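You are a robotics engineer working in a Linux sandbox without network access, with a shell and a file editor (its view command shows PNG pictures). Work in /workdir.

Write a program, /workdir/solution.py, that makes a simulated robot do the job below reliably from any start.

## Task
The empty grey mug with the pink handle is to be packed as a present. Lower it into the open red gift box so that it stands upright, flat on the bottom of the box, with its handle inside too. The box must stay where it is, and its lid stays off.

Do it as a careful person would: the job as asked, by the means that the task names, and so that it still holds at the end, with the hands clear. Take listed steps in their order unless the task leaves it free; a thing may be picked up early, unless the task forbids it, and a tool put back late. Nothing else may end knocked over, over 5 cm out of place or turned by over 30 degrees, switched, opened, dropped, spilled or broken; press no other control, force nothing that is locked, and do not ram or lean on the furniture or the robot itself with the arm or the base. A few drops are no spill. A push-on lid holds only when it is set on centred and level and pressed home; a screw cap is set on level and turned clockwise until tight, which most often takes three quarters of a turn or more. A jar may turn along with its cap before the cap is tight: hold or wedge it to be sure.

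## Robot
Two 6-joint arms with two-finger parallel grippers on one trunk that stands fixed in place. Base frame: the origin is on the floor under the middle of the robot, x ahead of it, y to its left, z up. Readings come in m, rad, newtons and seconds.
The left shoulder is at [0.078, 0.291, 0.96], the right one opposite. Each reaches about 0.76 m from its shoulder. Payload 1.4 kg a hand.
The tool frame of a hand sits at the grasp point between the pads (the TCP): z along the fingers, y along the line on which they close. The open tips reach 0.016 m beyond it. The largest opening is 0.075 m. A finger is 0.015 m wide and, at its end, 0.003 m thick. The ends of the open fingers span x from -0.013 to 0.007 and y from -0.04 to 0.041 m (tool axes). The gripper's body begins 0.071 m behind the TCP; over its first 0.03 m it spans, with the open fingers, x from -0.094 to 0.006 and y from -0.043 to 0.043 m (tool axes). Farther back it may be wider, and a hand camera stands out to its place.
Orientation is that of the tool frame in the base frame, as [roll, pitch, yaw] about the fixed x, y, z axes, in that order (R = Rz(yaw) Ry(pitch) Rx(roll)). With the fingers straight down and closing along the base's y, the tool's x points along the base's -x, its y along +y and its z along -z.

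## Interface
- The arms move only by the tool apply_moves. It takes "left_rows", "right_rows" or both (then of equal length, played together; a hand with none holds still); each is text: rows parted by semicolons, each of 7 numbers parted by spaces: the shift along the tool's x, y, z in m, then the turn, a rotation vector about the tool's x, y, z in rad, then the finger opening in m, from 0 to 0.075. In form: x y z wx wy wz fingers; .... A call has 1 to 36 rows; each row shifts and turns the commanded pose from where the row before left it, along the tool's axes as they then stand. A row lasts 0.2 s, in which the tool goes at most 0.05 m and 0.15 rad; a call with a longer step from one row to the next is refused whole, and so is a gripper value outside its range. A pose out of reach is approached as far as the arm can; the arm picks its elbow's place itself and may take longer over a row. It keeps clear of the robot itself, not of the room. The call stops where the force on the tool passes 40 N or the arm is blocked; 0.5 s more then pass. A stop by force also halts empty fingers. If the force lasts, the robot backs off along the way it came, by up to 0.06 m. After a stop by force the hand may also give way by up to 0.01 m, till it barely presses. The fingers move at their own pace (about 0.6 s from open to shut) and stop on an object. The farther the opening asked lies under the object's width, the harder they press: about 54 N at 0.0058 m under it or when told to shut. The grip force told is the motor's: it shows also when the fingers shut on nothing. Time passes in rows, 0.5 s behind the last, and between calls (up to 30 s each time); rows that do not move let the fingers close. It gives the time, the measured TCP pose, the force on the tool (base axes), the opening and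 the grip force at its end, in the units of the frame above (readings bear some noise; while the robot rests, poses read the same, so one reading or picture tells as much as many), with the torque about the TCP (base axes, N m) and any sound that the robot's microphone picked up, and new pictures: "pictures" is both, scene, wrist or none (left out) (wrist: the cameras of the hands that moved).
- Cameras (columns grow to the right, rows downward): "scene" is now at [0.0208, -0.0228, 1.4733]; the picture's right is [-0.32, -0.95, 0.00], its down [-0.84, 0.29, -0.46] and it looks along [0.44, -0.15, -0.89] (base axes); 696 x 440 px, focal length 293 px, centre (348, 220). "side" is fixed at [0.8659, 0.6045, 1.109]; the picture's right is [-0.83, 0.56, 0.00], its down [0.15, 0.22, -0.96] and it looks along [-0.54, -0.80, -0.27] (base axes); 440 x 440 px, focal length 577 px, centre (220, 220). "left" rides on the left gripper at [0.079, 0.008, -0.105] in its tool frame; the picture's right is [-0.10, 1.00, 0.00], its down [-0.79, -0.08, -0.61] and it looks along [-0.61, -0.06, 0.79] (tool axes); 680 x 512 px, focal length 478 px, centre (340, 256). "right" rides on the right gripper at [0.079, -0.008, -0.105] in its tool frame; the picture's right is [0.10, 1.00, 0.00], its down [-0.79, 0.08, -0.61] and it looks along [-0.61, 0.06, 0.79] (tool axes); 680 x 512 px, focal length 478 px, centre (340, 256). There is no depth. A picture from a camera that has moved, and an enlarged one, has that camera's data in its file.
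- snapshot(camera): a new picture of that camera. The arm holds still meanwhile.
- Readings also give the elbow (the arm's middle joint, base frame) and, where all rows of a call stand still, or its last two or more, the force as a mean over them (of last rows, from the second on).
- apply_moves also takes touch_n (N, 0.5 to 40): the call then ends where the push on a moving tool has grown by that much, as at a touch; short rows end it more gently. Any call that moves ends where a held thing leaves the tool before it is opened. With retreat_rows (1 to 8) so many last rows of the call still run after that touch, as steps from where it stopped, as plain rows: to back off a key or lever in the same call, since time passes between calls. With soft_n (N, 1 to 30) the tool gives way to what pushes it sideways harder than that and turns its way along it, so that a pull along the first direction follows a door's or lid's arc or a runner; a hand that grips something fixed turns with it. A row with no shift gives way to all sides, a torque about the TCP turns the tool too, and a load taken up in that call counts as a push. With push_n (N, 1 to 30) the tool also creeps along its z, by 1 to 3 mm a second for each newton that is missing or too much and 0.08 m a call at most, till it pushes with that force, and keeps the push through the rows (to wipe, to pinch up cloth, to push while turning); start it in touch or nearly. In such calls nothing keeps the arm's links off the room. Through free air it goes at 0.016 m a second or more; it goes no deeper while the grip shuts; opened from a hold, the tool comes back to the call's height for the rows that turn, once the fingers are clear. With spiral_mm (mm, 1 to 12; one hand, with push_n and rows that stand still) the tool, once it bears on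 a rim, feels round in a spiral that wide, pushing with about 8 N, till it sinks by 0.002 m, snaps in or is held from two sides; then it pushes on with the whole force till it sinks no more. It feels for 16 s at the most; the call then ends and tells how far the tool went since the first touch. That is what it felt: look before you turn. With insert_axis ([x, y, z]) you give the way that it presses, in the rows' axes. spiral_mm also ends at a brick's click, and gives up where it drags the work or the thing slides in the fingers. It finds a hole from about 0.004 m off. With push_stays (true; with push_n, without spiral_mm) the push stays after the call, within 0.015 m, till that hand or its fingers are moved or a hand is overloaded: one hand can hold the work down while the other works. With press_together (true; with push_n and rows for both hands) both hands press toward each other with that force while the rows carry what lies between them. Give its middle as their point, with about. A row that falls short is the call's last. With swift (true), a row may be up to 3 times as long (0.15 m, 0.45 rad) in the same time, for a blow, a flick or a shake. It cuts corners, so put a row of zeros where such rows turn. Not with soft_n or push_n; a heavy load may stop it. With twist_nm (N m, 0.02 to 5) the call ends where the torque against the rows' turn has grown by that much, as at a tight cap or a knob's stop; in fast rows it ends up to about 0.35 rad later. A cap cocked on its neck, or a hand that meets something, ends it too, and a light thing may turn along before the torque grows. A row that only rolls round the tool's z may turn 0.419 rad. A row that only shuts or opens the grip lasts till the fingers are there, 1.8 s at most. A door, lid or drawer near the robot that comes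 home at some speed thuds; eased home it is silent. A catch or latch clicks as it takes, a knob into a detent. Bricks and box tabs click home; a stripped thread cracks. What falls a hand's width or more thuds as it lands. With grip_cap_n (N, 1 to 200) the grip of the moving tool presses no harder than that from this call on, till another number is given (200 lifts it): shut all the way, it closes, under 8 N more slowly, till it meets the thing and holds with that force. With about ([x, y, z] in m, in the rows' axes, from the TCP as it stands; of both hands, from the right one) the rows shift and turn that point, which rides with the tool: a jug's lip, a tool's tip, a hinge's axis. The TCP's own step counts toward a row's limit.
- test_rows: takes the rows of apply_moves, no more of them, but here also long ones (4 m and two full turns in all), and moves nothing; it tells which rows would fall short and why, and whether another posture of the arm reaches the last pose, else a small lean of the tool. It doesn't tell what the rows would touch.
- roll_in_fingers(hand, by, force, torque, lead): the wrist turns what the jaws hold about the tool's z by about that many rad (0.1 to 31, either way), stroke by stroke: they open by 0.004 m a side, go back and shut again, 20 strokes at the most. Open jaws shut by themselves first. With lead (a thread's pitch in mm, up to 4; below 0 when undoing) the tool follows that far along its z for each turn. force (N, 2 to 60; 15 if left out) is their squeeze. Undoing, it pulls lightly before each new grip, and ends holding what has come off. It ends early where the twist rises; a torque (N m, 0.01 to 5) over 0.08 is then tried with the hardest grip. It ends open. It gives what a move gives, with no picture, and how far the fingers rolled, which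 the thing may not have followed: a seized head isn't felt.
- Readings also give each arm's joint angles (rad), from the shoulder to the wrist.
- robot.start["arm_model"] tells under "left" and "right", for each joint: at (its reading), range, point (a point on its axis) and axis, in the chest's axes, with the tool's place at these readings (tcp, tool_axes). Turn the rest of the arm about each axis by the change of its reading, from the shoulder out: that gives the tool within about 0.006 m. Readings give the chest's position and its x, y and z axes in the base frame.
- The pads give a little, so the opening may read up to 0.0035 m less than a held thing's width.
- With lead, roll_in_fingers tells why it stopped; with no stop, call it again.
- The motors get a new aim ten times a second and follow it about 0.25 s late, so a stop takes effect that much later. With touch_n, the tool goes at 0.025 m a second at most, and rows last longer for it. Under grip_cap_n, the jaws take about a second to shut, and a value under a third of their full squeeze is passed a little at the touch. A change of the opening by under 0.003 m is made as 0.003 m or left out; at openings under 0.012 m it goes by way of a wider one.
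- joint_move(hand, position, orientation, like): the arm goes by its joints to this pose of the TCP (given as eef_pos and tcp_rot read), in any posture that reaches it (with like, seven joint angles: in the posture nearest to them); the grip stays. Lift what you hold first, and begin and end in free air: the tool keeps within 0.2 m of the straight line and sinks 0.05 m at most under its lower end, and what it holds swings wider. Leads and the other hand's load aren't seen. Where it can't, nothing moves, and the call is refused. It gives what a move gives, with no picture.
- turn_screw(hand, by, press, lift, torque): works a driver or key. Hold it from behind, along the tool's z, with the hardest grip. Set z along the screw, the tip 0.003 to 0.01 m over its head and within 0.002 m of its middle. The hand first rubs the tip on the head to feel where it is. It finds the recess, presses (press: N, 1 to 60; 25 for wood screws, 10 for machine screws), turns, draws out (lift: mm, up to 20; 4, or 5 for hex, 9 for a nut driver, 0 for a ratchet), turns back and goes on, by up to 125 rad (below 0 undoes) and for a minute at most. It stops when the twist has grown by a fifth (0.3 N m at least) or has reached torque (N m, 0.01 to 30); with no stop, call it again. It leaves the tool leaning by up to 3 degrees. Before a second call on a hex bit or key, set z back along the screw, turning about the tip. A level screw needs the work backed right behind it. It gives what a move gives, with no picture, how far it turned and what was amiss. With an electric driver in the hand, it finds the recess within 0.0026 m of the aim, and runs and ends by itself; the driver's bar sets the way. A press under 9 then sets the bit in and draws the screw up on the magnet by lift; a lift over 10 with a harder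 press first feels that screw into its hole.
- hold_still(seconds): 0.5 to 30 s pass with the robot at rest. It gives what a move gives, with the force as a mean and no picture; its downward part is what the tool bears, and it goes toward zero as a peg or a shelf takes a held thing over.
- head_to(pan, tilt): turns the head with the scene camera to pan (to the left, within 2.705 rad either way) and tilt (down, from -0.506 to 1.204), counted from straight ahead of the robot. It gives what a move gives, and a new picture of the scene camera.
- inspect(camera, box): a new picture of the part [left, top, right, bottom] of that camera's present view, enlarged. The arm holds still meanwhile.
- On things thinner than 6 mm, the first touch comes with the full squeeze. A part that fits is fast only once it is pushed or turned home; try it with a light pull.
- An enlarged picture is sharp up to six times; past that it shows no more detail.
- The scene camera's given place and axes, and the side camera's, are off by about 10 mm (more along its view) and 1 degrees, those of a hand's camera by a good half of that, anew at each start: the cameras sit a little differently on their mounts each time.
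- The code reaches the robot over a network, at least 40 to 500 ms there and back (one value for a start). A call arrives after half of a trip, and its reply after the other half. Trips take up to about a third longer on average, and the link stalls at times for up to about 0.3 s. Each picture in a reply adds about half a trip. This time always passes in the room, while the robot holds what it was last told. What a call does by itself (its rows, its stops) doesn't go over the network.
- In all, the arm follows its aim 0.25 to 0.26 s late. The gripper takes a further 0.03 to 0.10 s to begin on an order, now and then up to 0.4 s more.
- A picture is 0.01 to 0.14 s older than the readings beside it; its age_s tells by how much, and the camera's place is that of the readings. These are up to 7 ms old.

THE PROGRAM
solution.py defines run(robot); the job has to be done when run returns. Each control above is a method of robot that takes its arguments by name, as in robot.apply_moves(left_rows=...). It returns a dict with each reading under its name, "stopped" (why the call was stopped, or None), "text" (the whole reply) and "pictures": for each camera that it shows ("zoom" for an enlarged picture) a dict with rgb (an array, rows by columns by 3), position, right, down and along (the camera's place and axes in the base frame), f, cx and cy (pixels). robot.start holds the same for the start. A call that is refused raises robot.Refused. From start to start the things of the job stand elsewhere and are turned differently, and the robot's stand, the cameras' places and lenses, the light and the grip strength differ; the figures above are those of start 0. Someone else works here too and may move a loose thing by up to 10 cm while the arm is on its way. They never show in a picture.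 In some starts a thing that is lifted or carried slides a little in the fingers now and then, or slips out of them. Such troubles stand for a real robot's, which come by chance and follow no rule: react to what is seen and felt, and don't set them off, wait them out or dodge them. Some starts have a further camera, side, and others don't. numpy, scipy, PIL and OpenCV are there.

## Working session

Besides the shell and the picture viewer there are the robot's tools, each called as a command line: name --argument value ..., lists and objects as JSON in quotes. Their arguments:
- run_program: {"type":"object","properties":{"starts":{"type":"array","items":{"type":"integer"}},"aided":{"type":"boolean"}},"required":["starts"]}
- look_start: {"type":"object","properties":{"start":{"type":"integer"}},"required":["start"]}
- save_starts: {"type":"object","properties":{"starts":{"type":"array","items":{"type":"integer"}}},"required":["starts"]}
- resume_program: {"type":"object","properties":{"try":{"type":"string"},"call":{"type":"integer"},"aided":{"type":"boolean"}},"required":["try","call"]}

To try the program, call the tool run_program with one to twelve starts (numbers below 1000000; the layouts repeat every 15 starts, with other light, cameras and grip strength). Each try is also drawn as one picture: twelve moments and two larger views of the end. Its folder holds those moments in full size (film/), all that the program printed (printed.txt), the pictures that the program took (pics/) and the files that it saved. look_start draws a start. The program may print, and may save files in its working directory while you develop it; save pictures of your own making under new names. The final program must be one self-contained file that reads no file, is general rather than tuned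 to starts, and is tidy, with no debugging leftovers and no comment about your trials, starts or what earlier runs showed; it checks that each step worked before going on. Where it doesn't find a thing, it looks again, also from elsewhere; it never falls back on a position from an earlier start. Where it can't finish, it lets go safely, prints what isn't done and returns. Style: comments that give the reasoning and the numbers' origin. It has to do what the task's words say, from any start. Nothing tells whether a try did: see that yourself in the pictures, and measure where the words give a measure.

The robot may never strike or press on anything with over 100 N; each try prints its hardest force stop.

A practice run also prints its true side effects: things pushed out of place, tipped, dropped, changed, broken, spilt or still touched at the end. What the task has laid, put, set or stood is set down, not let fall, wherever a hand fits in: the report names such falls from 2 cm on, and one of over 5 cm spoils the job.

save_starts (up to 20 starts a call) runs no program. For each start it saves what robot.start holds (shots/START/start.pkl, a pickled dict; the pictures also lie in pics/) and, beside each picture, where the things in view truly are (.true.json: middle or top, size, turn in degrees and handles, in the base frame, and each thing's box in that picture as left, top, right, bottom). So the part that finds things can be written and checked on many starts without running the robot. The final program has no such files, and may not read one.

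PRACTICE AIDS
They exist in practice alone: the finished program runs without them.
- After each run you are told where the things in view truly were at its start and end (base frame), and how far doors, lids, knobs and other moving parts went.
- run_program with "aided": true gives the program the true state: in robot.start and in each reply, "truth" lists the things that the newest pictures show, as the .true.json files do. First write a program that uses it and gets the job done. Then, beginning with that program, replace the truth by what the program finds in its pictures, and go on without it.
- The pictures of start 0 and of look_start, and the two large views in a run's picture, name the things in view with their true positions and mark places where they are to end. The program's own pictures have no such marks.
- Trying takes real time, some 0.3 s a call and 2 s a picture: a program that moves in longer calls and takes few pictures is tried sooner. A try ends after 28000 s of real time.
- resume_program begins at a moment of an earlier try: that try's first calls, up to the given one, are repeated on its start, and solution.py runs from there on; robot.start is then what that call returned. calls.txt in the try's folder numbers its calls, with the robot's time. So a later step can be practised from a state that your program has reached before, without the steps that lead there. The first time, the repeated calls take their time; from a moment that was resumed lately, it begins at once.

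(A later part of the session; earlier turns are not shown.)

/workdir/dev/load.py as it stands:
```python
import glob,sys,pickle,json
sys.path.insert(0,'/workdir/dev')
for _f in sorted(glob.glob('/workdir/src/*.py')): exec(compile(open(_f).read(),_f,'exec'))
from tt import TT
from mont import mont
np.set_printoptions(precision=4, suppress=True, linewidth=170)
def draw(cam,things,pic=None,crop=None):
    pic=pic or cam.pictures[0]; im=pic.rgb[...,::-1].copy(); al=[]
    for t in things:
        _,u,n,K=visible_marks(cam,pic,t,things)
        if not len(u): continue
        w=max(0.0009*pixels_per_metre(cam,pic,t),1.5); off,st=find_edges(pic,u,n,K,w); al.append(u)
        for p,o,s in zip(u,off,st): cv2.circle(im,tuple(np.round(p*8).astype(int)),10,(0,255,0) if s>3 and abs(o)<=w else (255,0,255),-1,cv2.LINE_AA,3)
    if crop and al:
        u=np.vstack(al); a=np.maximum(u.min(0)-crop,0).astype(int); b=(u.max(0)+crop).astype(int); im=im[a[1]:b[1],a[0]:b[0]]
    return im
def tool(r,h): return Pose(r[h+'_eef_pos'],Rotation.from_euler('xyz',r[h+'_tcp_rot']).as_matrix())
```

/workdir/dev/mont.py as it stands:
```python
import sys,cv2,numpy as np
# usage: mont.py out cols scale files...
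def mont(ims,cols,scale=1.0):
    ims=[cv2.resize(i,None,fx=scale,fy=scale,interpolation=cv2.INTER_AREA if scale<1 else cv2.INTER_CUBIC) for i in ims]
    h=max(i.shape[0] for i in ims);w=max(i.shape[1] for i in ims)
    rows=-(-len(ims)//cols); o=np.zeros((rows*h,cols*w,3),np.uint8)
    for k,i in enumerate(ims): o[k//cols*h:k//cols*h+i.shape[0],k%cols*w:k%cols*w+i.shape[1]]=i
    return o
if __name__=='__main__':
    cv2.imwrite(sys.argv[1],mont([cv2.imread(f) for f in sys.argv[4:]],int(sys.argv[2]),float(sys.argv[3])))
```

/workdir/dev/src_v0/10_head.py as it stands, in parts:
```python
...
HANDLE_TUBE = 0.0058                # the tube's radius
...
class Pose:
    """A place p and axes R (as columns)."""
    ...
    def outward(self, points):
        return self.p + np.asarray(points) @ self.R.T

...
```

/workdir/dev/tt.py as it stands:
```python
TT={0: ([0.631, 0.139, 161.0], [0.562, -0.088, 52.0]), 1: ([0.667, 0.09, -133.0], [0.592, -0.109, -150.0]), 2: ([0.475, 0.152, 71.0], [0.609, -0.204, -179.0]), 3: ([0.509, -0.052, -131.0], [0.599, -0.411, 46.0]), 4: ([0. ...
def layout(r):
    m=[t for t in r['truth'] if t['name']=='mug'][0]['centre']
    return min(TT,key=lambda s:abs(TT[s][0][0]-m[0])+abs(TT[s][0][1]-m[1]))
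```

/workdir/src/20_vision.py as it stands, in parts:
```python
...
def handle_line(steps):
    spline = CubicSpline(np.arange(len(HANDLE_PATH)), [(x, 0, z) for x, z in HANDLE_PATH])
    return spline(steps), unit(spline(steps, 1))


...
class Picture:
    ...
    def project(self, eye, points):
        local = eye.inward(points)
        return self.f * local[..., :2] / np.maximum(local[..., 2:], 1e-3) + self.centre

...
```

run_program --starts '[0,2,3,5]' --aided true

```text
start 0: the program ran to its end; ended at 95 s after 75 calls; force stops 0; side effects: none; picture: runs/007_start0/film.png
truly, at the start (base frame, m): mug middle [0.631, 0.139, 0.8], turned 161.0 degrees; gift box top [0.562, -0.088, 0.754], turned 52.0 degrees; gift box middle [0.562, -0.088, 0.798], turned 52.0 degrees; pen pot middle [0.59, -0.356, 0.799], turned -90.0 degrees; box lid middle [0.59, 0.33, 0.776], turned -90.0 degrees
truly, at the end (base frame, m): mug middle [0.554, -0.08, 0.804], turned 166.0 degrees; pen pot middle [0.59, -0.356, 0.799], turned -90.0 degrees; box lid middle [0.59, 0.33, 0.776], turned -90.0 degrees
truly, parts that move: stapler arm turns from 0 (shut) to 9 (open) degrees: -0 at the start, -0 to -0 on the way, -0 at the end; ink pad lid turns from 0 (shut) to 180 (open) degrees: 180 at the start, 180 to 180 on the way, 180 at the end
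w 135 lean 0.6 w 8.5 Fz -3.9 spare 32 off [1.0, -1.6, 5.7] ('mug', [0.555, -0.086, 0.928], 164.0, 1, 0.876) ('box', [0.562, -0.088, 0.798], 52.0, 0, 0.75)
fit012 c35 watch | 1.00/70 1.00/87 p[550.9, -90.4, 749.6] y52 l0.0 d[-0.0, 0.0, 0.0] | 0.50/16 0.61/43 p[562.4, -92.4, 875.7] y-175 l1.0 d[-1.0, -1.9, -1.8] | cam[0.0, -0.0, -0.0] [0.0, -0.0, 0.0]
 > steer c42 t53 mug [562.0, -90.0, 851.0] inbox [7.5, -8.2, 101.1] yaw 135 lean 0.2 w 8.5 Fz -2.8 spare 36 off [-0.4, -0.7, -3.1] ('mug', [0.555, -0.084, 0.903], 165.0, 0, 0.853) ('box', [0.562, -0.088, 0.798], 52.0, 0, 0.75)
fit013 c44 watch | 1.00/62 0.97/85 p[550.9, -90.4, 749.6] y52 l0.0 d[-0.0, -0.0, -0.0] | 0.57/17 0.49/37 p[563.0, -88.7, 848.9] y-172 l0.8 d[1.0, 0.9, -1.7] | cam[0.0, 0.0, 0.0] [-0.0, 0.0, 0.0]
 > steer c49 t60 mug [562.0, -89.0, 815.0] inbox [8.4, -8.2, 65.4] yaw 135 lean 0.3 w 8.5 Fz -0.4 spare 41 off [0.1, 0.0, 1.4] ('mug', [0.555, -0.086, 0.871], 165.0, 1, 0.82) ('box', [0.562, -0.088, 0.798], 52.0, 0, 0.75)
fit014 c51 watch | 1.00/53 0.97/85 p[550.7, -90.2, 749.6] y52 l0.0 d[-0.2, 0.2, -0.0] | 0.43/13 0.63/55 p[562.6, -90.6, 815.8] y-173 l1.6 d[0.2, -1.7, 0.8] | cam[-0.0, 1.0, 0.0] [-0.0, 0.1, -0.1]
 > steer c58 t68 mug [560.0, -87.0, 772.0] inbox [8.8, -5.3, 22.1] yaw 135 lean 0.6 w 8.5 Fz -4.5 spare 45 off [-1.9, 2.1, -3.9] ('mug', [0.555, -0.083, 0.826], 164.0, 3, 0.773) ('box', [0.562, -0.088, 0.798], 52.0, 0, 0.75)
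fit015 c60 watch | 1.00/38 1.00/79 p[550.6, -90.2, 749.6] y52 l0.0 d[-0.1, 0.1, -0.0] | 0.37/7 0.95/55 p[559.4, -88.7, 772.6] y-174 l2.7 d[-0.9, -2.1, 0.9] | cam[1.0, 2.0, 0.0] [-0.1, 0.1, -0.0]
 > let_go c70 t83 mug [566.0, -90.0, 803.0] inbox [9.7, -12.0, 53.3] yaw 135 lean 0.4 w 19.6 Fz -2.3 spare 42 ('mug', [0.554, -0.08, 0.804], 166.0, 0, 0.754) ('box', [0.562, -0.088, 0.799], 52.0, 0, 0.75)
 > set_down c70 t83 mug [566.0, -90.0, 803.0] inbox [9.7, -12.0, 53.3] yaw 135 lean 0.4 w 19.6 Fz -2.3 spare 42 off [4.0, -1.3, 49.3] ('mug', [0.554, -0.08, 0.804], 166.0, 0, 0.754) ('box', [0.562, -0.088, 0.799], 52.0, 0, 0.75)
fit016 c75 find_box | 1.00/124 p[560.1, -89.8, 765.1] y52 l0.9 d[9.5, 0.4, 15.5]
fit017 c75 find_mug | 0.99/134 p[564.9, -84.9, 773.5] y52 l0.3 d[4.8, 4.9, 4.3] | 1.00/124
fit018 c75 survey | 1.00/124 p[549.4, -87.2, 750.0] y52 l0.0 d[-10.7, 2.5, 0.0] | 0.93/138 p[554.4, -82.4, 758.3] y-180 l0.7 d[-10.5, 2.5, 4.3] | cam[1.0, -0.0, -7.0] [0.2, 0.9, -0.0]
 > survey packed True ('mug', [0.554, -0.08, 0.804], 166.0, 0, 0.754)
packed: True
calls 75 cpu 4

start 2: the program ran to its end; ended at 28 s after 18 calls; force stops 0; side effects: none; picture: runs/007_start2/film.png
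truly, at the start (base frame, m): mug middle [0.475, 0.152, 0.8], turned 71.0 degrees; gift box middle [0.609, -0.204, 0.798], turned -179.0 degrees; box lid middle [0.54, 0.33, 0.776], turned -90.0 degrees; pen pot middle [0.54, -0.501, 0.799], turned -90.0 degrees
truly, at the end (base frame, m): mug middle [0.456, 0.171, 0.8], turned 85.0 degrees; box lid middle [0.54, 0.33, 0.776], turned -90.0 degrees; stapler arm middle [0.755, 0.198, 0.791], turned to -0.0 degrees (shut 0.0, open 9.0); stapler middle [0.755, 0.2, 0.766], turned -90.0 degrees; ink pad lid middle [0.79, -0.013, 0.754], turned to 180.0 degrees (shut 0.0, open 180.0); gift box middle [0.609, -0.204, 0.798], turned -179.0 degrees; gift card middle [0.845, 0.188, 0.75], turned -90.0 degrees; gift card middle [0.845, 0.096, 0.75], turned -90.0 degrees
truly, parts that move: stapler arm turns from 0 (shut) to 9 (open) degrees: -0 at the start, -0 to -0 on the way, -0 at the end; ink pad lid turns from 0 (shut) to 180 (open) degrees: 180 at the start, 180 to 180 on the way, 180 at the end
fit001 c2 measure_mount | 0.92/92 | cam[3.0, 3.0, 3.0] [0.3, -0.2, -0.3]
fit002 c4 measure_mount | 0.67/67 | cam[3.0, 0.0, -3.0] [-0.2, -0.4, 0.1]
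fit003 c6 find_box | 1.00/124 p[604.8, -215.6, 767.6] y0 l1.1 d[-15.2, 0.4, 17.6]
fit004 c6 find_mug | 0.22/24 p[576.0, -182.4, 762.0] y0 l1.3 d[-28.8, 33.2, -9.6] | 1.00/107
fit005 c7 find_mug | 0.94/141 p[465.6, 120.6, 765.0] y0 l1.2 d[-9.4, 0.6, 15.0] | 0.00/0
fit006 c7 survey | 1.00/124 p[592.7, -210.8, 749.6] y0 l0.0 d[-12.1, 4.8, -0.4] | 0.84/157 p[454.4, 125.2, 750.4] y94 l0.0 d[-11.2, 4.6, 0.4] | cam[1.0, -0.0, -8.0] [0.4, 1.0, -0.0]
 > survey packed False ('mug', [0.475, 0.152, 0.8], 71.0, 0, 0.75)
 > plan cost 3.2 right side 1 tilt 44 swing 4 handle 43 play 13.1
fit007 c10 locate_hand | 0.96/115 | 0.00/0 | cam[-17.0, -12.0, 1.0] [1.0, -0.4, 1.0]
fit008 c12 locate_hand | 0.92/97 | 0.00/0 | cam[-3.0, -0.0, -2.0] [-0.0, -0.1, 0.4]
 > take c16 t23 mug [454.0, 125.0, 750.0] inbox [-136.6, 336.7, 0.8] yaw 94 lean 0.0 w 7.7 Fz 3.2 spare 56 ('mug', [0.479, 0.157, 0.801], 78.0, 1, 0.75) ('box', [0.609, -0.204, 0.798], -179.0, 0, 0.75)
   !! 18 apply_moves stopped in row 6 (right hand): the held thing left the tool; the commanded pose is now the measured one ['stopped in row 6 (right hand): the held thing left the tool; the commanded pose is now the measured one']
  ## lift trouble: the right arm was stopped (stopped in row 6 (right hand): the held thing left the tool; the commanded pose is now the measured one)
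Not done: the right arm was stopped (stopped in row 6 (right hand): the held thing left the tool; the commanded pose is now the measured one)
calls 18 cpu 2

start 3: the program ran to its end; ended at 11 s after 9 calls; force stops 0; side effects: none; picture: runs/007_start3/film.png
truly, at the start (base frame, m): mug middle [0.509, -0.052, 0.8], turned -131.0 degrees; box lid middle [0.59, 0.28, 0.776], turned -90.0 degrees; gift box middle [0.599, -0.411, 0.798], turned 46.0 degrees; pen pot middle [0.59, -0.571, 0.799], turned -90.0 degrees
truly, at the end (base frame, m): mug middle [0.509, -0.052, 0.8], turned -131.0 degrees; gift box middle [0.599, -0.411, 0.798], turned 46.0 degrees; ink pad middle [0.84, -0.136, 0.757], turned 0.0 degrees; ink pad lid middle [0.84, -0.063, 0.754], turned to 180.0 degrees (shut 0.0, open 180.0); torn sticker middle [0.795, -0.378, 0.75], turned -78.0 degrees
truly, parts that move: ink pad lid turns from 0 (shut) to 180 (open) degrees: 180 at the start, 180 to 180 on the way, 180 at the end
fit001 c2 measure_mount | 0.90/90 | cam[-4.0, 3.0, 2.0] [-0.2, -0.4, 0.1]
fit002 c4 measure_mount | 0.98/98 | cam[-6.0, 6.0, 4.0] [-0.1, -0.6, -0.1]
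fit003 c6 find_box | 0.85/106 p[611.8, -411.1, 757.6] y46 l0.8 d[-16.2, -3.1, 7.6]
fit004 c6 find_mug | 0.23/30 p[582.3, -423.0, 770.9] y46 l1.4 d[-29.4, -12.0, 9.2] | 0.85/93
fit005 c7 find_mug | 0.96/144 p[532.7, -40.5, 759.2] y0 l1.1 d[-12.3, -0.5, 9.2] | 0.00/0
fit006 c7 survey | 0.98/122 p[606.3, -409.8, 749.4] y45 l0.0 d[-5.5, 1.3, -0.6] | 0.91/169 p[527.6, -40.0, 750.6] y-114 l0.0 d[-5.1, 0.5, 0.6] | cam[0.0, -0.0, -8.0] [0.0, 0.2, 0.0]
 > survey packed False ('mug', [0.509, -0.052, 0.8], -131.0, 0, 0.75) ('box', [0.599, -0.411, 0.798], 46.0, 0, 0.75)
 > plan cost 1.7 right side -1 tilt 40 swing 12 handle -155 play 12.8
  ## take trouble: the box is no longer where it was
Not done: the box is no longer where it was
calls 9 cpu 1

start 5: the program ran to its end; ended at 13 s after 9 calls; force stops 0; side effects: none; picture: runs/007_start5/film.png
truly, at the start (base frame, m): mug middle [0.617, 0.091, 0.8], turned 33.0 degrees; gift box middle [0.643, -0.128, 0.798], turned -88.0 degrees; pen pot middle [0.688, -0.4, 0.799], turned -90.0 degrees; box lid middle [0.64, 0.33, 0.776], turned -90.0 degrees
truly, at the end (base frame, m): mug middle [0.617, 0.091, 0.8], turned 33.0 degrees; gift box middle [0.643, -0.128, 0.798], turned -88.0 degrees; box lid middle [0.64, 0.33, 0.776], turned -90.0 degrees; stapler arm middle [0.855, 0.198, 0.791], turned to -0.0 degrees (shut 0.0, open 9.0); stapler middle [0.855, 0.2, 0.766], turned -90.0 degrees; ink pad lid middle [0.89, -0.013, 0.754], turned to 180.0 degrees (shut 0.0, open 180.0); ink pad middle [0.89, -0.086, 0.757], turned 0.0 degrees
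truly, parts that move: stapler arm turns from 0 (shut) to 9 (open) degrees: -0 at the start, -0 to -0 on the way, -0 at the end; ink pad lid turns from 0 (shut) to 180 (open) degrees: 180 at the start, 180 to 180 on the way, 180 at the end
fit001 c2 measure_mount | 0.84/84 | cam[5.0, 3.0, 2.0] [-0.0, -0.2, 0.0]
fit002 c4 measure_mount | 0.94/94 | cam[5.0, 0.0, -2.0] [-0.2, -0.2, -0.0]
fit003 c6 find_box | 1.00/124 p[625.5, -114.7, 765.0] y2 l0.6 d[-18.5, -2.7, 15.0]
fit004 c6 find_mug | 0.16/20 p[651.8, -133.4, 757.8] y2 l1.6 d[26.3, -18.8, -11.2] | 1.00/124
fit005 c7 find_mug | 0.95/143 p[582.2, 91.5, 768.8] y-0 l0.6 d[-22.8, -3.5, 18.8] | 1.00/33
fit006 c7 survey | 1.00/157 p[623.2, -121.2, 749.5] y2 l0.0 d[-2.4, -6.5, -0.5] | 0.89/216 p[580.0, 85.3, 750.5] y54 l0.0 d[-2.2, -6.2, 0.5] | cam[0.0, 1.0, -14.0] [-0.6, 0.2, 0.1]
 > survey packed False ('mug', [0.617, 0.091, 0.8], 33.0, 0, 0.75)
 > plan cost 14.2 right side 1 tilt 56 swing 8 handle 10 play 11.8
  ## take trouble: the box is no longer where it was
Not done: the box is no longer where it was
calls 9 cpu 1
```

```bash
cd /workdir && cat runs/007_start0/printed.txt | cut -c1-260; ls runs/007_start0 runs/007_start2/pics; cd runs/007_start0 && python3 ../../dev/mont.py /tmp/a.png 2 0.62 fit007* fit008* fit009* fit010* fit011* fit013* fit014* fit015*
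```

```text
fit001 c2 measure_mount | 0.93/93 | cam[-4.0, 1.0, 9.0] [0.2, -0.3, -0.2]
fit002 c4 measure_mount | 0.88/88 | cam[-5.0, -6.0, 1.0] [0.1, -0.5, 0.2]
fit003 c6 find_box | 1.00/124 p[560.2, -89.9, 764.6] y52 l0.7 d[-11.8, 6.1, 14.6]
fit004 c6 find_mug | 0.12/14 p[524.5, -82.1, 768.8] y52 l1.2 d[-35.7, 7.8, 0.2] | 1.00/111
fit005 c7 find_mug | 0.93/139 p[642.6, 128.8, 768.4] y-0 l0.6 d[-27.4, -1.2, 18.4] | 1.00/15
fit006 c7 survey | 1.00/139 p[550.7, -90.3, 749.6] y52 l0.0 d[-9.5, -0.4, -0.4] | 0.86/202 p[634.9, 128.1, 750.4] y-179 l0.0 d[-7.6, -0.7, 0.4] | cam[1.0, 0.0, -9.0] [-0.1, 0.8, 0.0]
 > survey packed False ('mug', [0.631, 0.139, 0.8], 161.0, 0, 0.75)
 > plan cost 9.4 left side -1 tilt 56 swing -28 handle -135 play 13.5
fit007 c10 locate_hand | 0.97/103 | 0.96/72 | cam[-8.0, -4.0, -1.0] [1.5, 0.8, -0.8]
fit008 c12 locate_hand | 0.82/41 | 0.93/42 | cam[3.0, 5.0, -2.0] [-0.1, 0.0, -0.6]
 > take c18 t24 mug [635.0, 128.0, 750.0] inbox [223.9, 68.4, 0.7] yaw 129 lean 0.0 w 8.7 Fz 1.6 spare 100 ('mug', [0.631, 0.136, 0.8], 158.0, 1, 0.749) ('box', [0.562, -0.088, 0.798], 52.0, 0, 0.75)
 > lift c23 t32 mug [636.0, 127.0, 875.0] inbox [223.7, 67.5, 125.1] yaw 129 lean 0.1 w 8.5 Fz -1.6 spare 66 ('mug', [0.63, 0.134, 0.922], 158.0, 2, 0.87) ('box', [0.562, -0.088, 0.798], 52.0, 0, 0.75)
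fit009 c24 watch | 1.00/124 p[550.9, -90.3, 749.6] y52 l0.0 d[0.2, 0.0, 0.0] | 0.76/44 p[637.3, 121.4, 871.2] y179 l3.1 d[1.8, -6.0, -3.5]
fit010 c27 post_watcher | 1.00/87 | cam[-11.0, 3.0, 7.0] [-3.0, 0.9, -0.4]
fit011 c29 watch | 1.00/69 1.00/87 p[550.9, -90.4, 749.6] y52 l0.0 d[-0.0, -0.2, 0.0] | 0.26/5 0.61/43 p[566.9, -77.0, 867.7] y-173 l2.5 d[1.1, 8.7, -2.6] | cam[0.0, -0.0, 0.0] [-0.0, -0.0, 0.0]
 > steer c33 t44 mug [563.0, -90.0, 878.0] inbox [7.7, -9.9, 127.9] yaw 135 lean 0.6 w 8.5 Fz -3.9 spare 32 off [1.0, -1.6, 5.7] ('mug', [0.555, -0.086, 0.928], 164.0, 1, 0.876) ('box', [0.562, -0.088, 0.798], 52.0, 0, 0.75)
fit012 c35 watch | 1.00/70 1.00/87 p[550.9, -90.4, 749.6] y52 l0.0 d[-0.0, 0.0, 0.0] | 0.50/16 0.61/43 p[562.4, -92.4, 875.7] y-175 l1.0 d[-1.0, -1.9, -1.8] | cam[0.0, -0.0, -0.0] [0.0, -0.0, 0.0]
 > steer c42 t53 mug [562.0, -90.0, 851.0] inbox [7.5, -8.2, 101.1] yaw 135 lean 0.2 w 8.5 Fz -2.8 spare 36 off [-0.4, -0.7, -3.1] ('mug', [0.555, -0.084, 0.903], 165.0, 0, 0.853) ('box', [0.562, -0.088, 0.798], 52.0, 0, 0.75)
fit013 c44 watch | 1.00/62 0.97/85 p[550.9, -90.4, 749.6] y52 l0.0 d[-0.0, -0.0, -0.0] | 0.57/17 0.49/37 p[563.0, -88.7, 848.9] y-172 l0.8 d[1.0, 0.9, -1.7] | cam[0.0, 0.0, 0.0] [-0.0, 0.0, 0.0]
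 > steer c49 t60 mug [562.0, -89.0, 815.0] inbox [8.4, -8.2, 65.4] yaw 135 lean 0.3 w 8.5 Fz -0.4 spare 41 off [0.1, 0.0, 1.4] ('mug', [0.555, -0.086, 0.871], 165.0, 1, 0.82) ('box', [0.562, -0.088, 0.798], 52.0, 0, 0.75)
fit014 c51 watch | 1.00/53 0.97/85 p[550.7, -90.2, 749.6] y52 l0.0 d[-0.2, 0.2, -0.0] | 0.43/13 0.63/55 p[562.6, -90.6, 815.8] y-173 l1.6 d[0.2, -1.7, 0.8] | cam[-0.0, 1.0, 0.0] [-0.0, 0.1, -0.1]
 > steer c58 t68 mug [560.0, -87.0, 772.0] inbox [8.8, -5.3, 22.1] yaw 135 lean 0.6 w 8.5 Fz -4.5 spare 45 off [-1.9, 2.1, -3.9] ('mug', [0.555, -0.083, 0.826], 164.0, 3, 0.773) ('box', [0.562, -0.088, 0.798], 52.0, 0, 0.75)
fit015 c60 watch | 1.00/38 1.00/79 p[550.6, -90.2, 749.6] y52 l0.0 d[-0.1, 0.1, -0.0] | 0.37/7 0.95/55 p[559.4, -88.7, 772.6] y-174 l2.7 d[-0.9, -2.1, 0.9] | cam[1.0, 2.0, 0.0] [-0.1, 0.1, -0.0]
 > let_go c70 t83 mug [566.0, -90.0, 803.0] inbox [9.7, -12.0, 53.3] yaw 135 lean 0.4 w 19.6 Fz -2.3 spare 42 ('mug', [0.554, -0.08, 0.804], 166.0, 0, 0.754) ('box', [0.562, -0.088, 0.799], 52.0, 0, 0.75)
 > set_down c70 t83 mug [566.0, -90.0, 803.0] inbox [9.7, -12.0, 53.3] yaw 135 lean 0.4 w 19.6 Fz -2.3 spare 42 off [4.0, -1.3, 49.3] ('mug', [0.554, -0.08, 0.804], 166.0, 0, 0.754) ('box', [0.562, -0.088, 0.799], 52.0, 0, 0.75)
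fit016 c75 find_box | 1.00/124 p[560.1, -89.8, 765.1] y52 l0.9 d[9.5, 0.4, 15.5]
fit017 c75 find_mug | 0.99/134 p[564.9, -84.9, 773.5] y52 l0.3 d[4.8, 4.9, 4.3] | 1.00/124
fit018 c75 survey | 1.00/124 p[549.4, -87.2, 750.0] y52 l0.0 d[-10.7, 2.5, 0.0] | 0.93/138 p[554.4, -82.4, 758.3] y-180 l0.7 d[-10.5, 2.5, 4.3] | cam[1.0, -0.0, -7.0] [0.2, 0.9, -0.0]
 > survey packed True ('mug', [0.554, -0.08, 0.804], 166.0, 0, 0.754)
packed: True
calls 75 cpu 4
runs/007_start0:
calls.txt
film
film.png
fit001_measure_mount.jpg
fit002_measure_mount.jpg
fit003_find_box.jpg
fit004_find_mug.jpg
fit005_find_mug.jpg
fit006_survey.jpg
fit007_locate_hand.jpg
fit008_locate_hand.jpg
fit009_watch.jpg
fit010_post_watcher.jpg
fit011_watch.jpg
fit012_watch.jpg
fit013_watch.jpg
fit014_watch.jpg
fit015_watch.jpg
fit016_find_box.jpg
fit017_find_mug.jpg
fit018_survey.jpg
fits.pkl
log.pkl
pics
printed.txt
solution.py

runs/007_start2/pics:
000_left.json
000_left.png
000_right.json
000_right.png
000_scene.json
000_scene.png
000_side.json
000_side.png
002_left.json
002_left.png
004_right.json
004_right.png
005_scene.json
005_scene.png
006_zoom.json
006_zoom.png
007_zoom.json
007_zoom.png
010_zoom.json
010_zoom.png
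011_right.json
011_right.png
013_right.json
013_right.png
```

View /tmp/a.png

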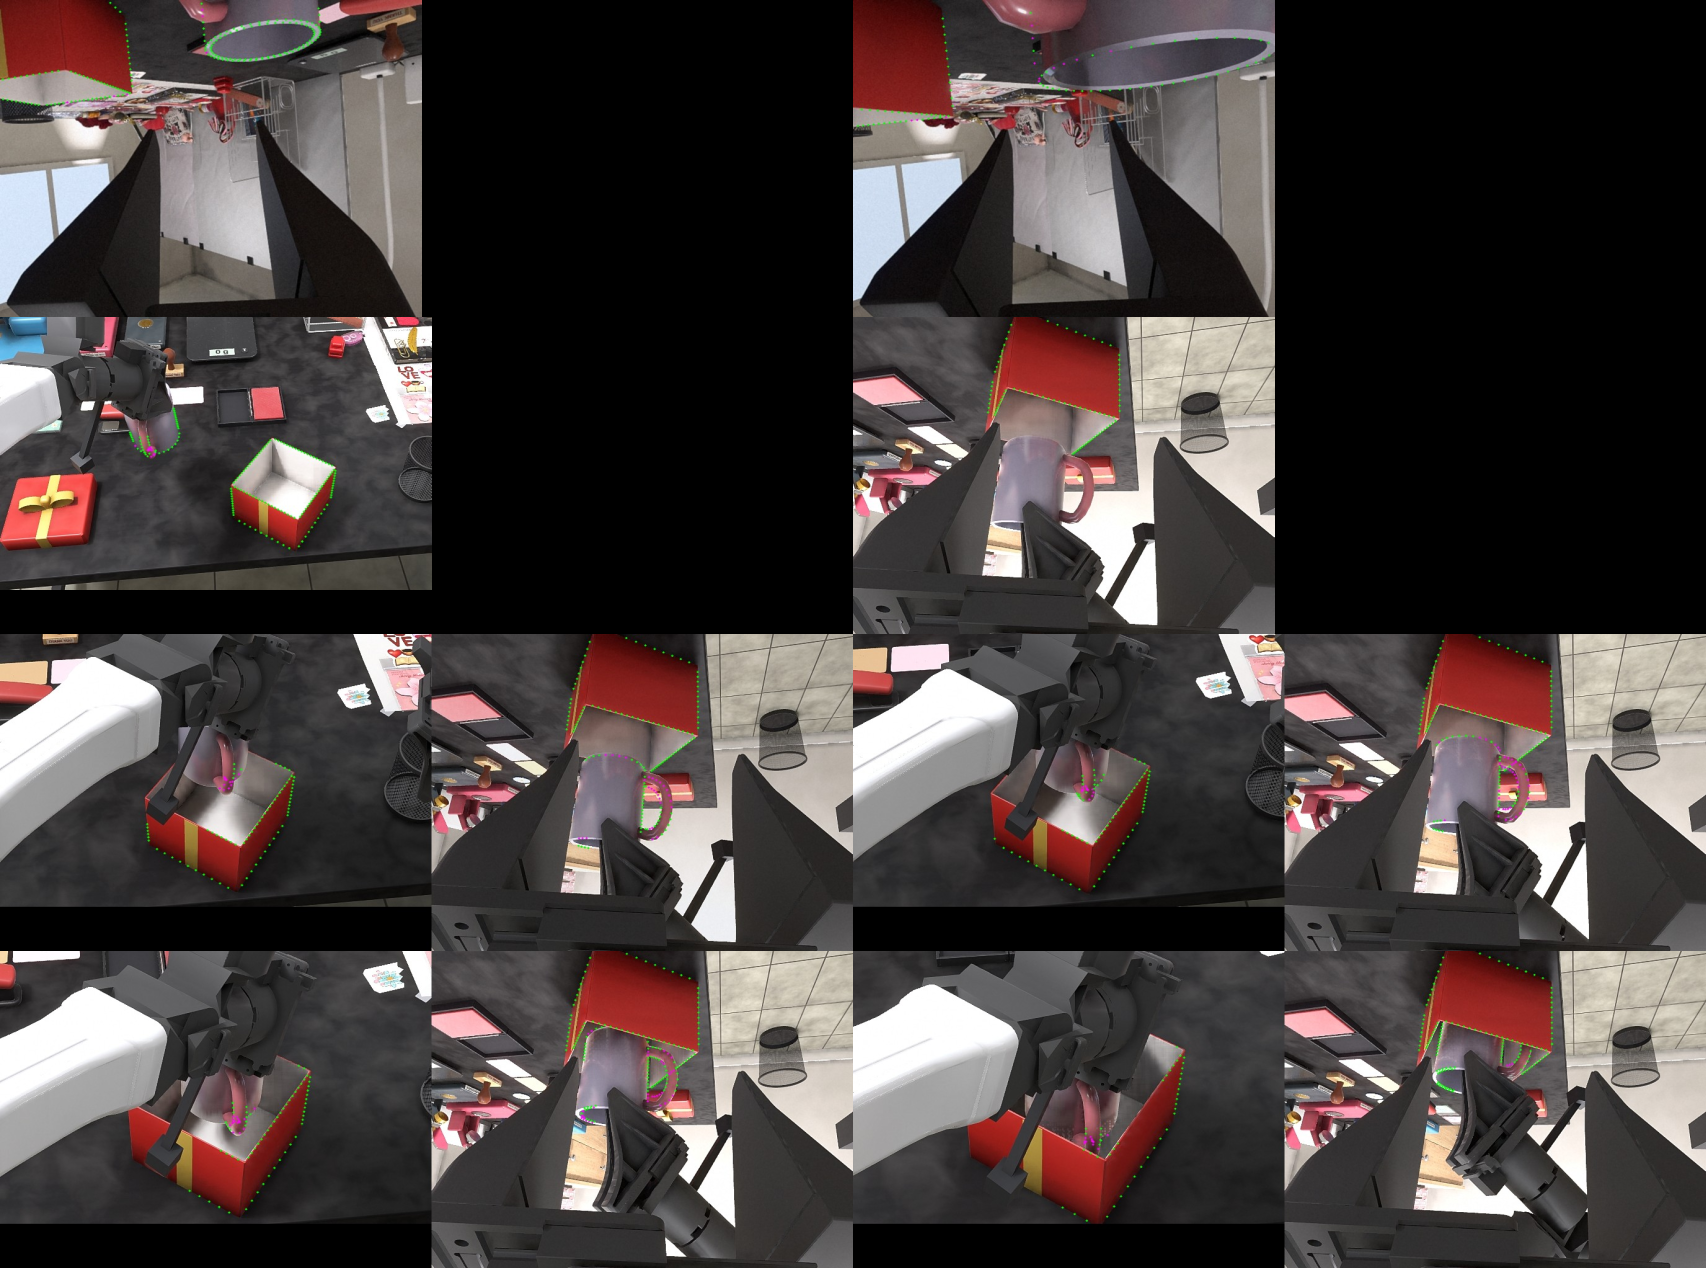

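```bash
cd /workdir/runs && cat 007_start2/calls.txt | cut -c1-200 | tail -8; python3 ../dev/mont.py /tmp/a.png 3 0.8 007_start2/fit007* 007_start2/fit008* 007_start2/film/10* 007_start2/film/11* 007_start3/pics/009_zoom.png 007_start3/pics/010_zoom.png 007_start5/pics/009_zoom.png 007_start5/pics/010_zoom.png 2>&1 | tail -1; ls 007_start3/pics 007_start5/pics
```

```text
11 16.8 s apply_moves
12 17.0 s snapshot
13 18.3 s apply_moves
14 19.2 s apply_moves
15 21.1 s apply_moves
16 22.9 s apply_moves
17 25.2 s apply_moves
18 27.6 s apply_moves

007_start3/pics:
000_left.json
000_left.png
000_right.json
000_right.png
000_scene.json
000_scene.png
000_side.json
000_side.png
002_left.json
002_left.png
004_right.json
004_right.png
005_scene.json
005_scene.png
006_zoom.json
006_zoom.png
007_zoom.json
007_zoom.png
010_zoom.json
010_zoom.png

007_start5/pics:
000_left.json
000_left.png
000_right.json
000_right.png
000_scene.json
000_scene.png
000_side.json
000_side.png
002_left.json
002_left.png
005_right.json
005_right.png
006_scene.json
006_scene.png
007_zoom.json
007_zoom.png
008_zoom.json
008_zoom.png
011_zoom.json
011_zoom.png
```

```bash
cd /workdir/runs && python3 ../dev/mont.py /tmp/a.png 3 0.8 007_start2/fit007* 007_start2/fit008* 007_start2/film/10* 007_start2/film/11* 007_start3/pics/010_zoom.png 007_start5/pics/011_zoom.png; python3 - <<'EOF'
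import pickle
st,log=pickle.load(open('007_start2/log.pkl','rb'))
for n,k,r in log[11:]:
    print(n,r['right_eef_pos'],r['right_tcp_rot'],r['right_grip_width'],r['right_finger_force'],r['right_wrist_force'],[(t['centre'],t['yaw'],t['tilt']) for t in r.get('truth',[]) if t['name']=='mug'])
print(log[-1][1]); print(log[-1][2]['text'])
EOF
```

```text
Traceback (most recent call last):
  File "<stdin>", line 4, in <module>
KeyError: 'right_eef_pos'
```

View /tmp/a.png

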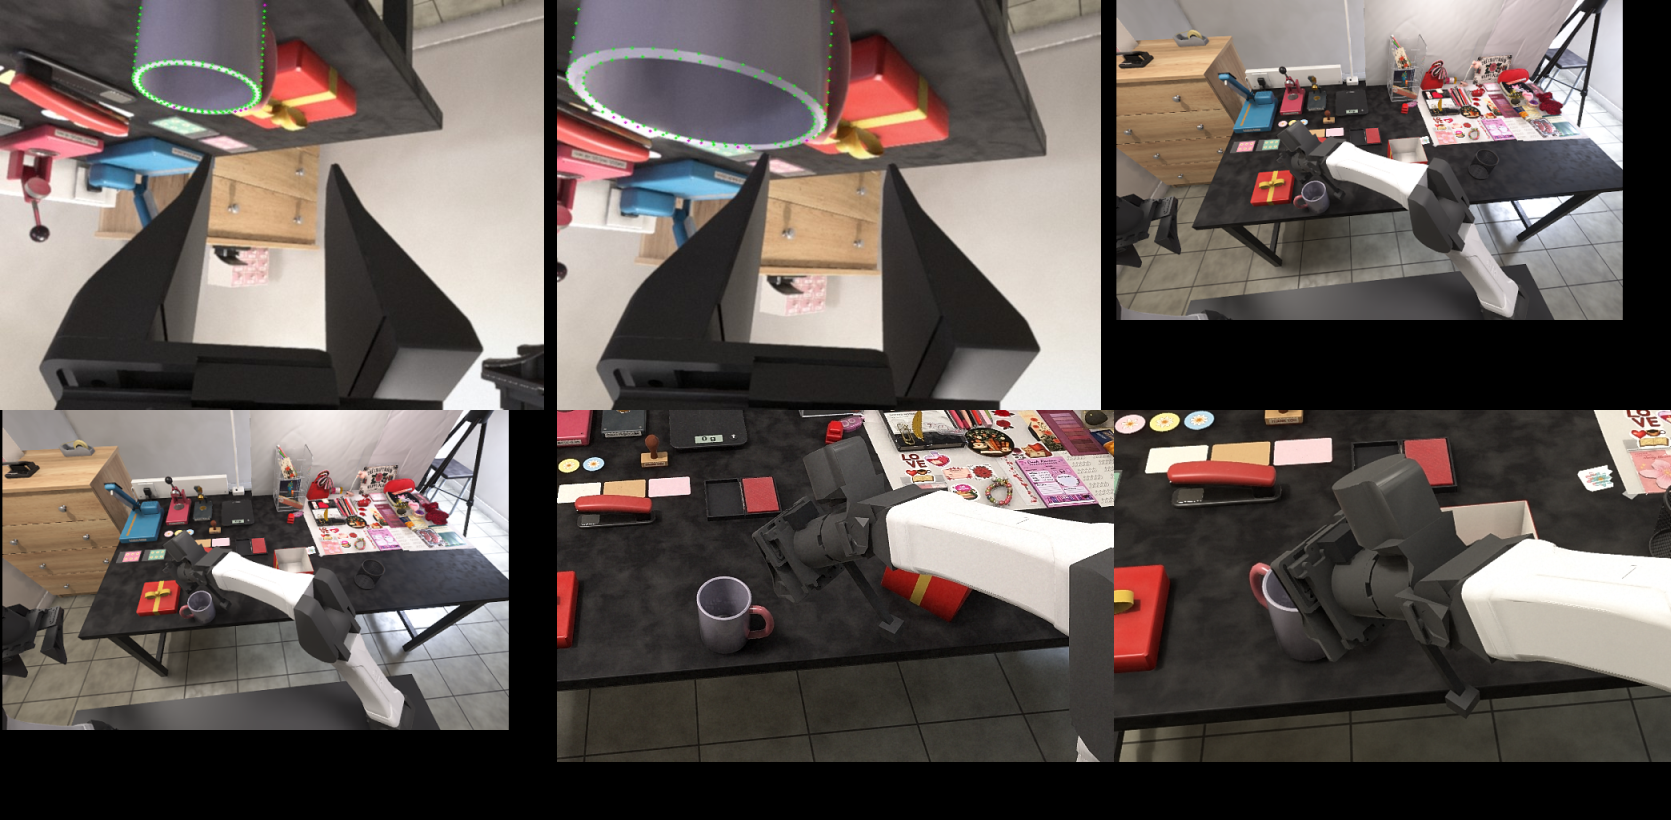

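```bash
cd /workdir/runs && python3 ../dev/mont.py /tmp/a.png 3 0.85 007_start2/fit00[12]* 007_start5/fit001* 007_start0/fit00[12]* 007_start3/fit002*; python3 - <<'EOF'
import pickle
st,log=pickle.load(open('007_start2/log.pkl','rb'))
for n,k,r in log[11:]:
    if 'right_eef_pos' in r: print(n,r['right_eef_pos'],r['right_tcp_rot'],r['right_grip_width'],r['right_finger_force'],r['right_wrist_force'],[(t['centre'],t['yaw'],t['tilt']) for t in r.get('truth',[]) if t['name']=='mug'])
print(log[-1][1]); print(log[-1][2]['text'])
EOF
```

```text
apply_moves [0.45, 0.1628, 0.8802] [-3.136, 0.75, -2.262] 0.045 0.1 [-7.0, -7.1, -1.4] [([0.475, 0.152, 0.8], 71.0, 0)]
apply_moves [0.4523, 0.1624, 0.88] [-3.135, 0.756, -2.265] 0.045 0.0 [2.0, 3.9, 1.5] [([0.475, 0.152, 0.8], 71.0, 0)]
apply_moves [0.4507, 0.1607, 0.8382] [-3.128, 0.747, -2.264] 0.045 0.0 [-0.6, -0.9, 2.7] [([0.475, 0.152, 0.8], 71.0, 0)]
apply_moves [0.4533, 0.1608, 0.8387] [-3.117, 0.757, -2.26] 0.0077 54.5 [2.1, 2.6, 3.2] [([0.479, 0.157, 0.801], 78.0, 1)]
apply_moves [0.4494, 0.1563, 0.8435] [-3.13, 0.717, -2.269] 0.0077 55.0 [6.4, 8.8, -5.7] [([0.473, 0.152, 0.802], 78.0, 2)]
apply_moves [0.4579, 0.1661, 0.9489] [-3.126, 0.826, -2.267] 0.0 42.7 [-2.3, -1.4, -0.9] [([0.456, 0.171, 0.8], 85.0, 0)]
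{'right_rows': '-0.01020 -0.00013 -0.01057 0.00087 -0.00501 -0.00074 0.00000; -0.01026 -0.00015 -0.01052 0.00087 -0.00501 -0.00074 0.00000; -0.01031 -0.00017 -0.01047 0.00087 -0.00501 -0.00074 0.00000; -0.01036 -0.00018 -0.01042 0.00087 -0.00501 -0.00074 0.00000; -0.01041 -0.00020 -0.01036 0.00087 -0.00501 -0.00074 0.00000; -0.01047 -0.00022 -0.01031 0.00087 -0.00501 -0.00074 0.00000; -0.01052 -0.00023 -0.01026 0.00087 -0.00501 -0.00074 0.00000; -0.01057 -0.00025 -0.01021 0.00087 -0.00501 -0.00074 0.00000'}
clock: 27.6
left_eef_pos: [0.2306, 0.4506, 0.9993]
left_tcp_rot: [3.136, -0.009, -2.85]
left_wrist_force: [1.1, 0.1, -0.4]
left_torque: [-0.02, 0.0, -0.02]
left_grip_width: 0.075
left_finger_force: 0.1
left_joint angles: [-0.649, -0.009, 0.0, 1.759, 1.396, 1.578, -0.36]
left_elbow: [0.0741, 0.311, 1.2239]
right_eef_pos: [0.4579, 0.1661, 0.9489]
right_tcp_rot: [-3.126, 0.826, -2.267]
right_wrist_force: [-2.3, -1.4, -0.9]
right_torque: [0.02, 0.02, 0.0]
right_grip_width: 0.0
right_finger_force: 42.7
right_joint angles: [0.867, 0.824, 0.0, 0.967, 0.524, 1.581, -0.005]
right_elbow: [0.198, -0.1369, 1.1391]
right joints allow a turn about the tool's z of: [2.094, -2.094]
chest position: [0.0002, 0.0001, 0.9599]
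chest axes: [[1.0, 0.0, 0.0], [0.0, 1.0, 0.0], [0.0, 0.0, 1.0]]
head pan, tilt: [-0.101, 0.871]
stopped in row 6 (right hand): the held thing left the tool; the commanded pose is now the measured one
```

View /tmp/a.png

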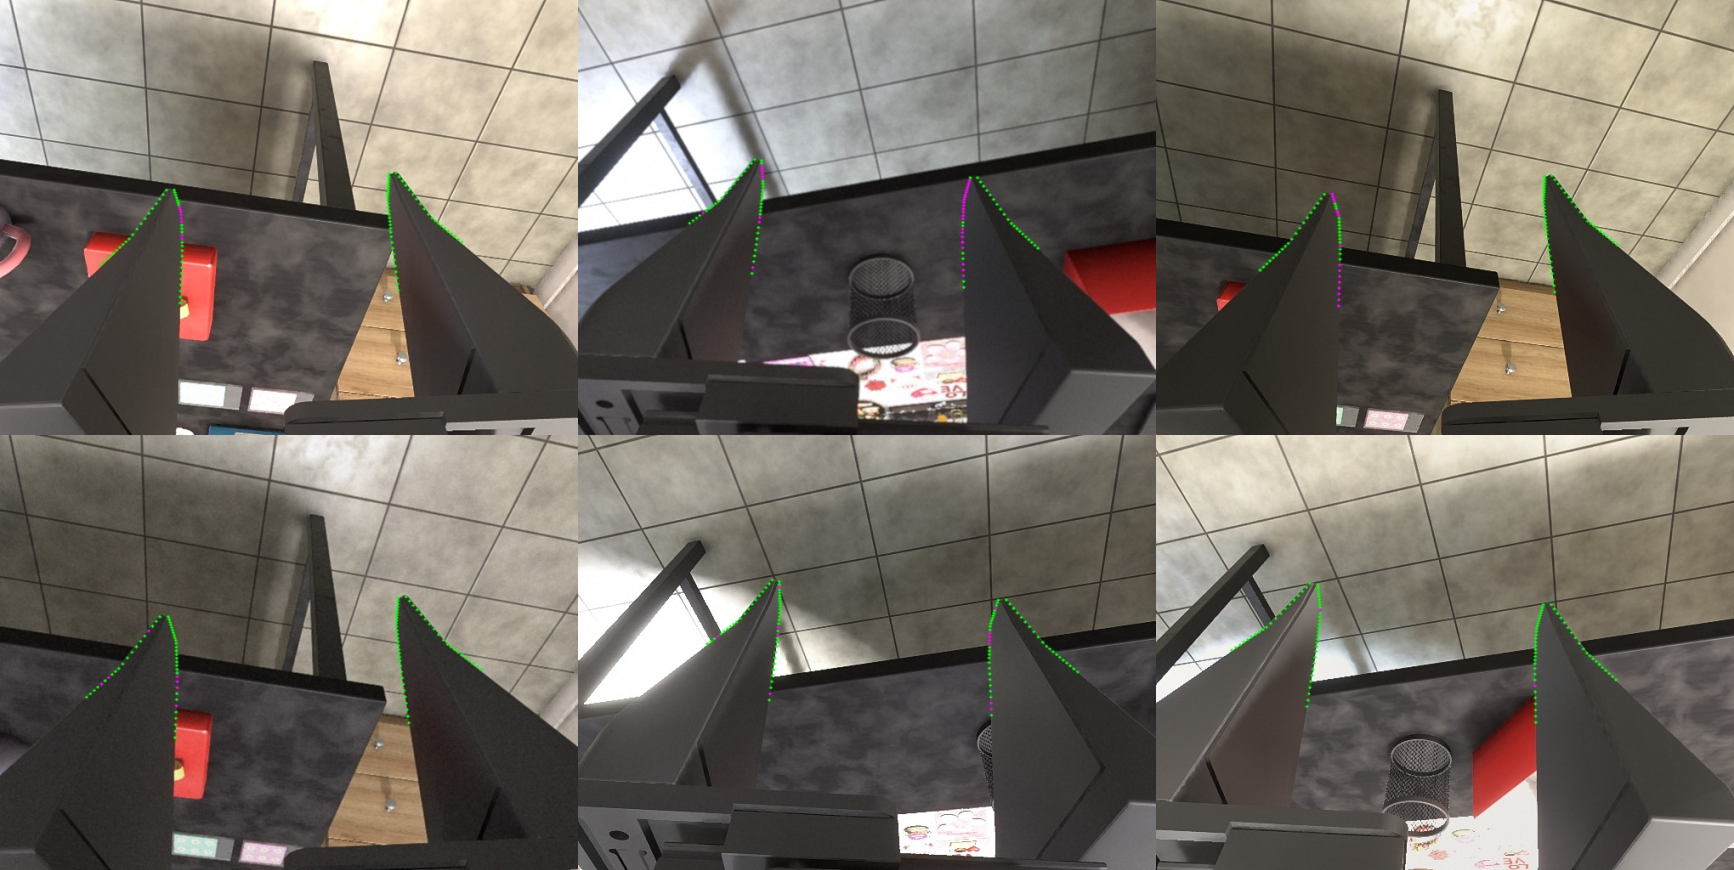

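```bash
cd /workdir/runs/007_start0 && python3 - <<'EOF'
import cv2,numpy as np
a=cv2.imread('fit012_watch.jpg'); a=a[150:400,696+200:696+450]; a=cv2.resize(a,None,fx=3,fy=3,interpolation=cv2.INTER_CUBIC)[::-1,::-1]
b=cv2.imread('fit018_survey.jpg'); b=cv2.resize(b,None,fx=750/b.shape[0],fy=750/b.shape[0],interpolation=cv2.INTER_CUBIC)
cv2.imwrite('/tmp/a.png',np.hstack([a,b]))
EOF
```

```text
(no output)
```

View /tmp/a.png

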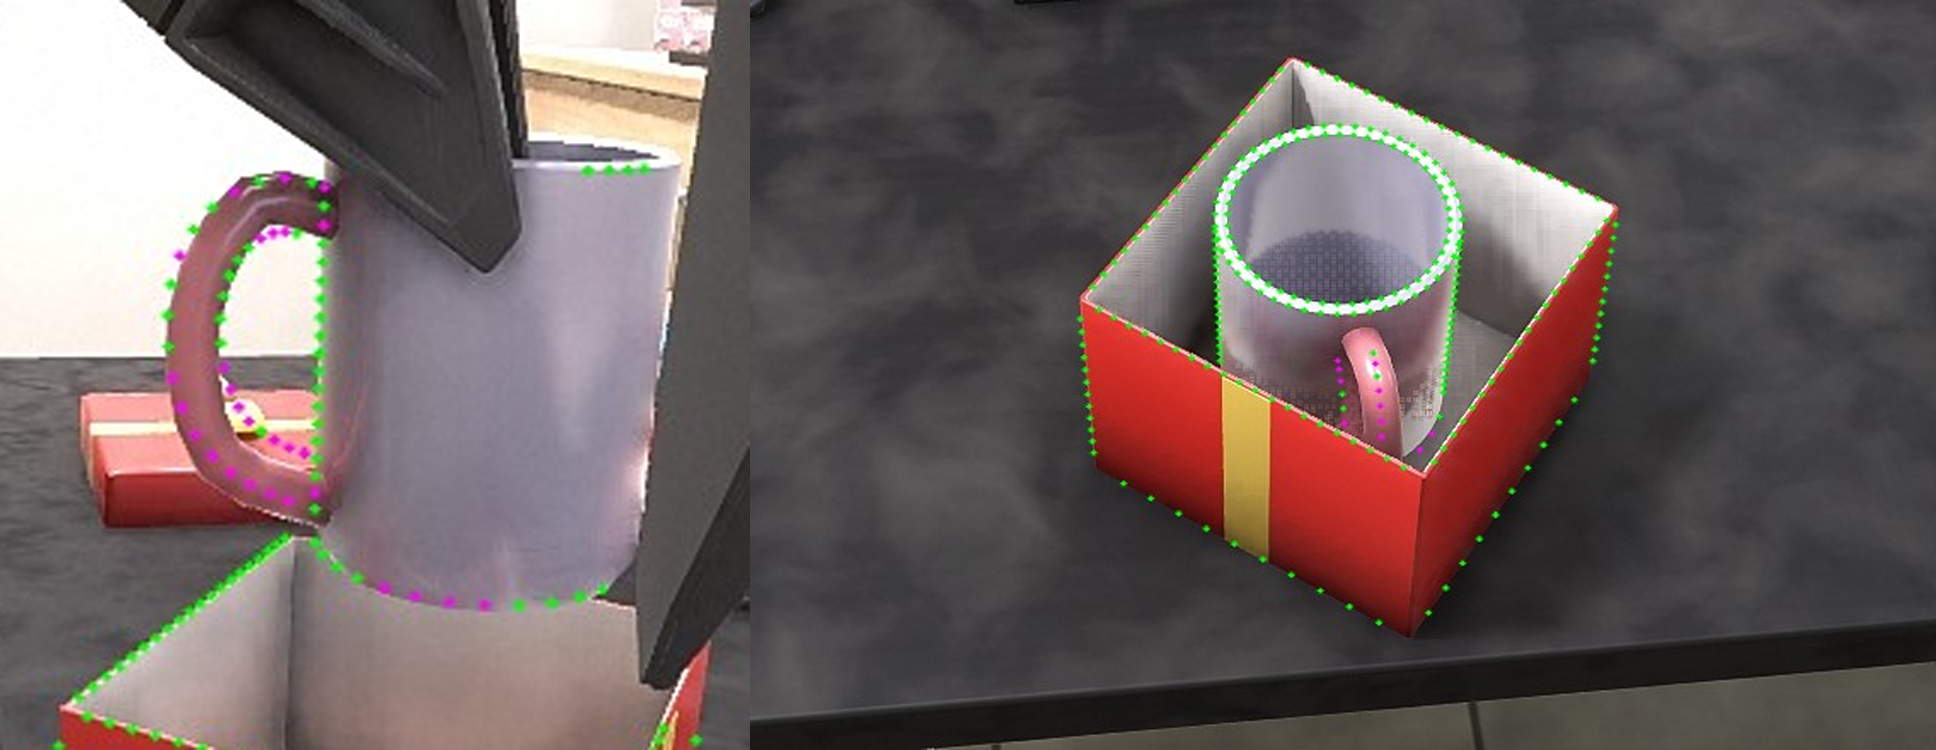

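```bash
cd /workdir && cat > dev/c5.py <<'EOF'
exec(open('dev/load.py').read())
def pics_before(log,n,k):
    out=[]
    for name,kw,r in log[:n][::-1]:
        if name in('snapshot','inspect'): out.append(Picture(list(r['pictures'].values())[0]))
        if len(out)==k: break
    return out[::-1]
def rect(pic,cam,mug):
    xs,zs=np.meshgrid(np.arange(-.05,.09,.0002),np.arange(.11,-.01,-.0002))
    u=pic.project(cam,mug.outward(np.stack([xs,0*xs,zs],-1))).astype(np.float32)
    im=cv2.remap(pic.rgb[...,::-1].copy(),u,None,cv2.INTER_CUBIC)
    f=lambda x,z:(int((x+.05)/.0002),int((.11-z)/.0002))
    for x in np.arange(-.04,.09,.01):
        for z in np.arange(0,.101,.01): cv2.circle(im,f(x,z),1,(255,255,0),-1)
    for p in handle_line(np.linspace(0,6,31))[0]: cv2.circle(im,f(p[0],p[2]),int(HANDLE_TUBE/.0002),(0,255,0),1) if 0 else cv2.circle(im,f(p[0],p[2]),2,(0,255,0),-1)
    return im
if __name__=='__main__':
    ims=[]
    for run,i,ci in[('007_start0',11,1),('007_start0',12,1),('007_start3',5,0),('007_start2',5,0)]:
        st,log=pickle.load(open(f'runs/{run}/log.pkl','rb')); F=pickle.load(open(f'runs/{run}/fits.pkl','rb'))
        who,n,cams,things=F[i]; pic=pics_before(log,n,1)[0]
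        ims.append(rect(pic,Pose(*cams[ci][:2]),Pose(*things[1][:2])))
    cv2.imwrite('/tmp/a.png',np.vstack([np.hstack(ims[:2]),np.hstack(ims[2:])]))
EOF
python3 dev/c5.py
```

```text
(no output)
```

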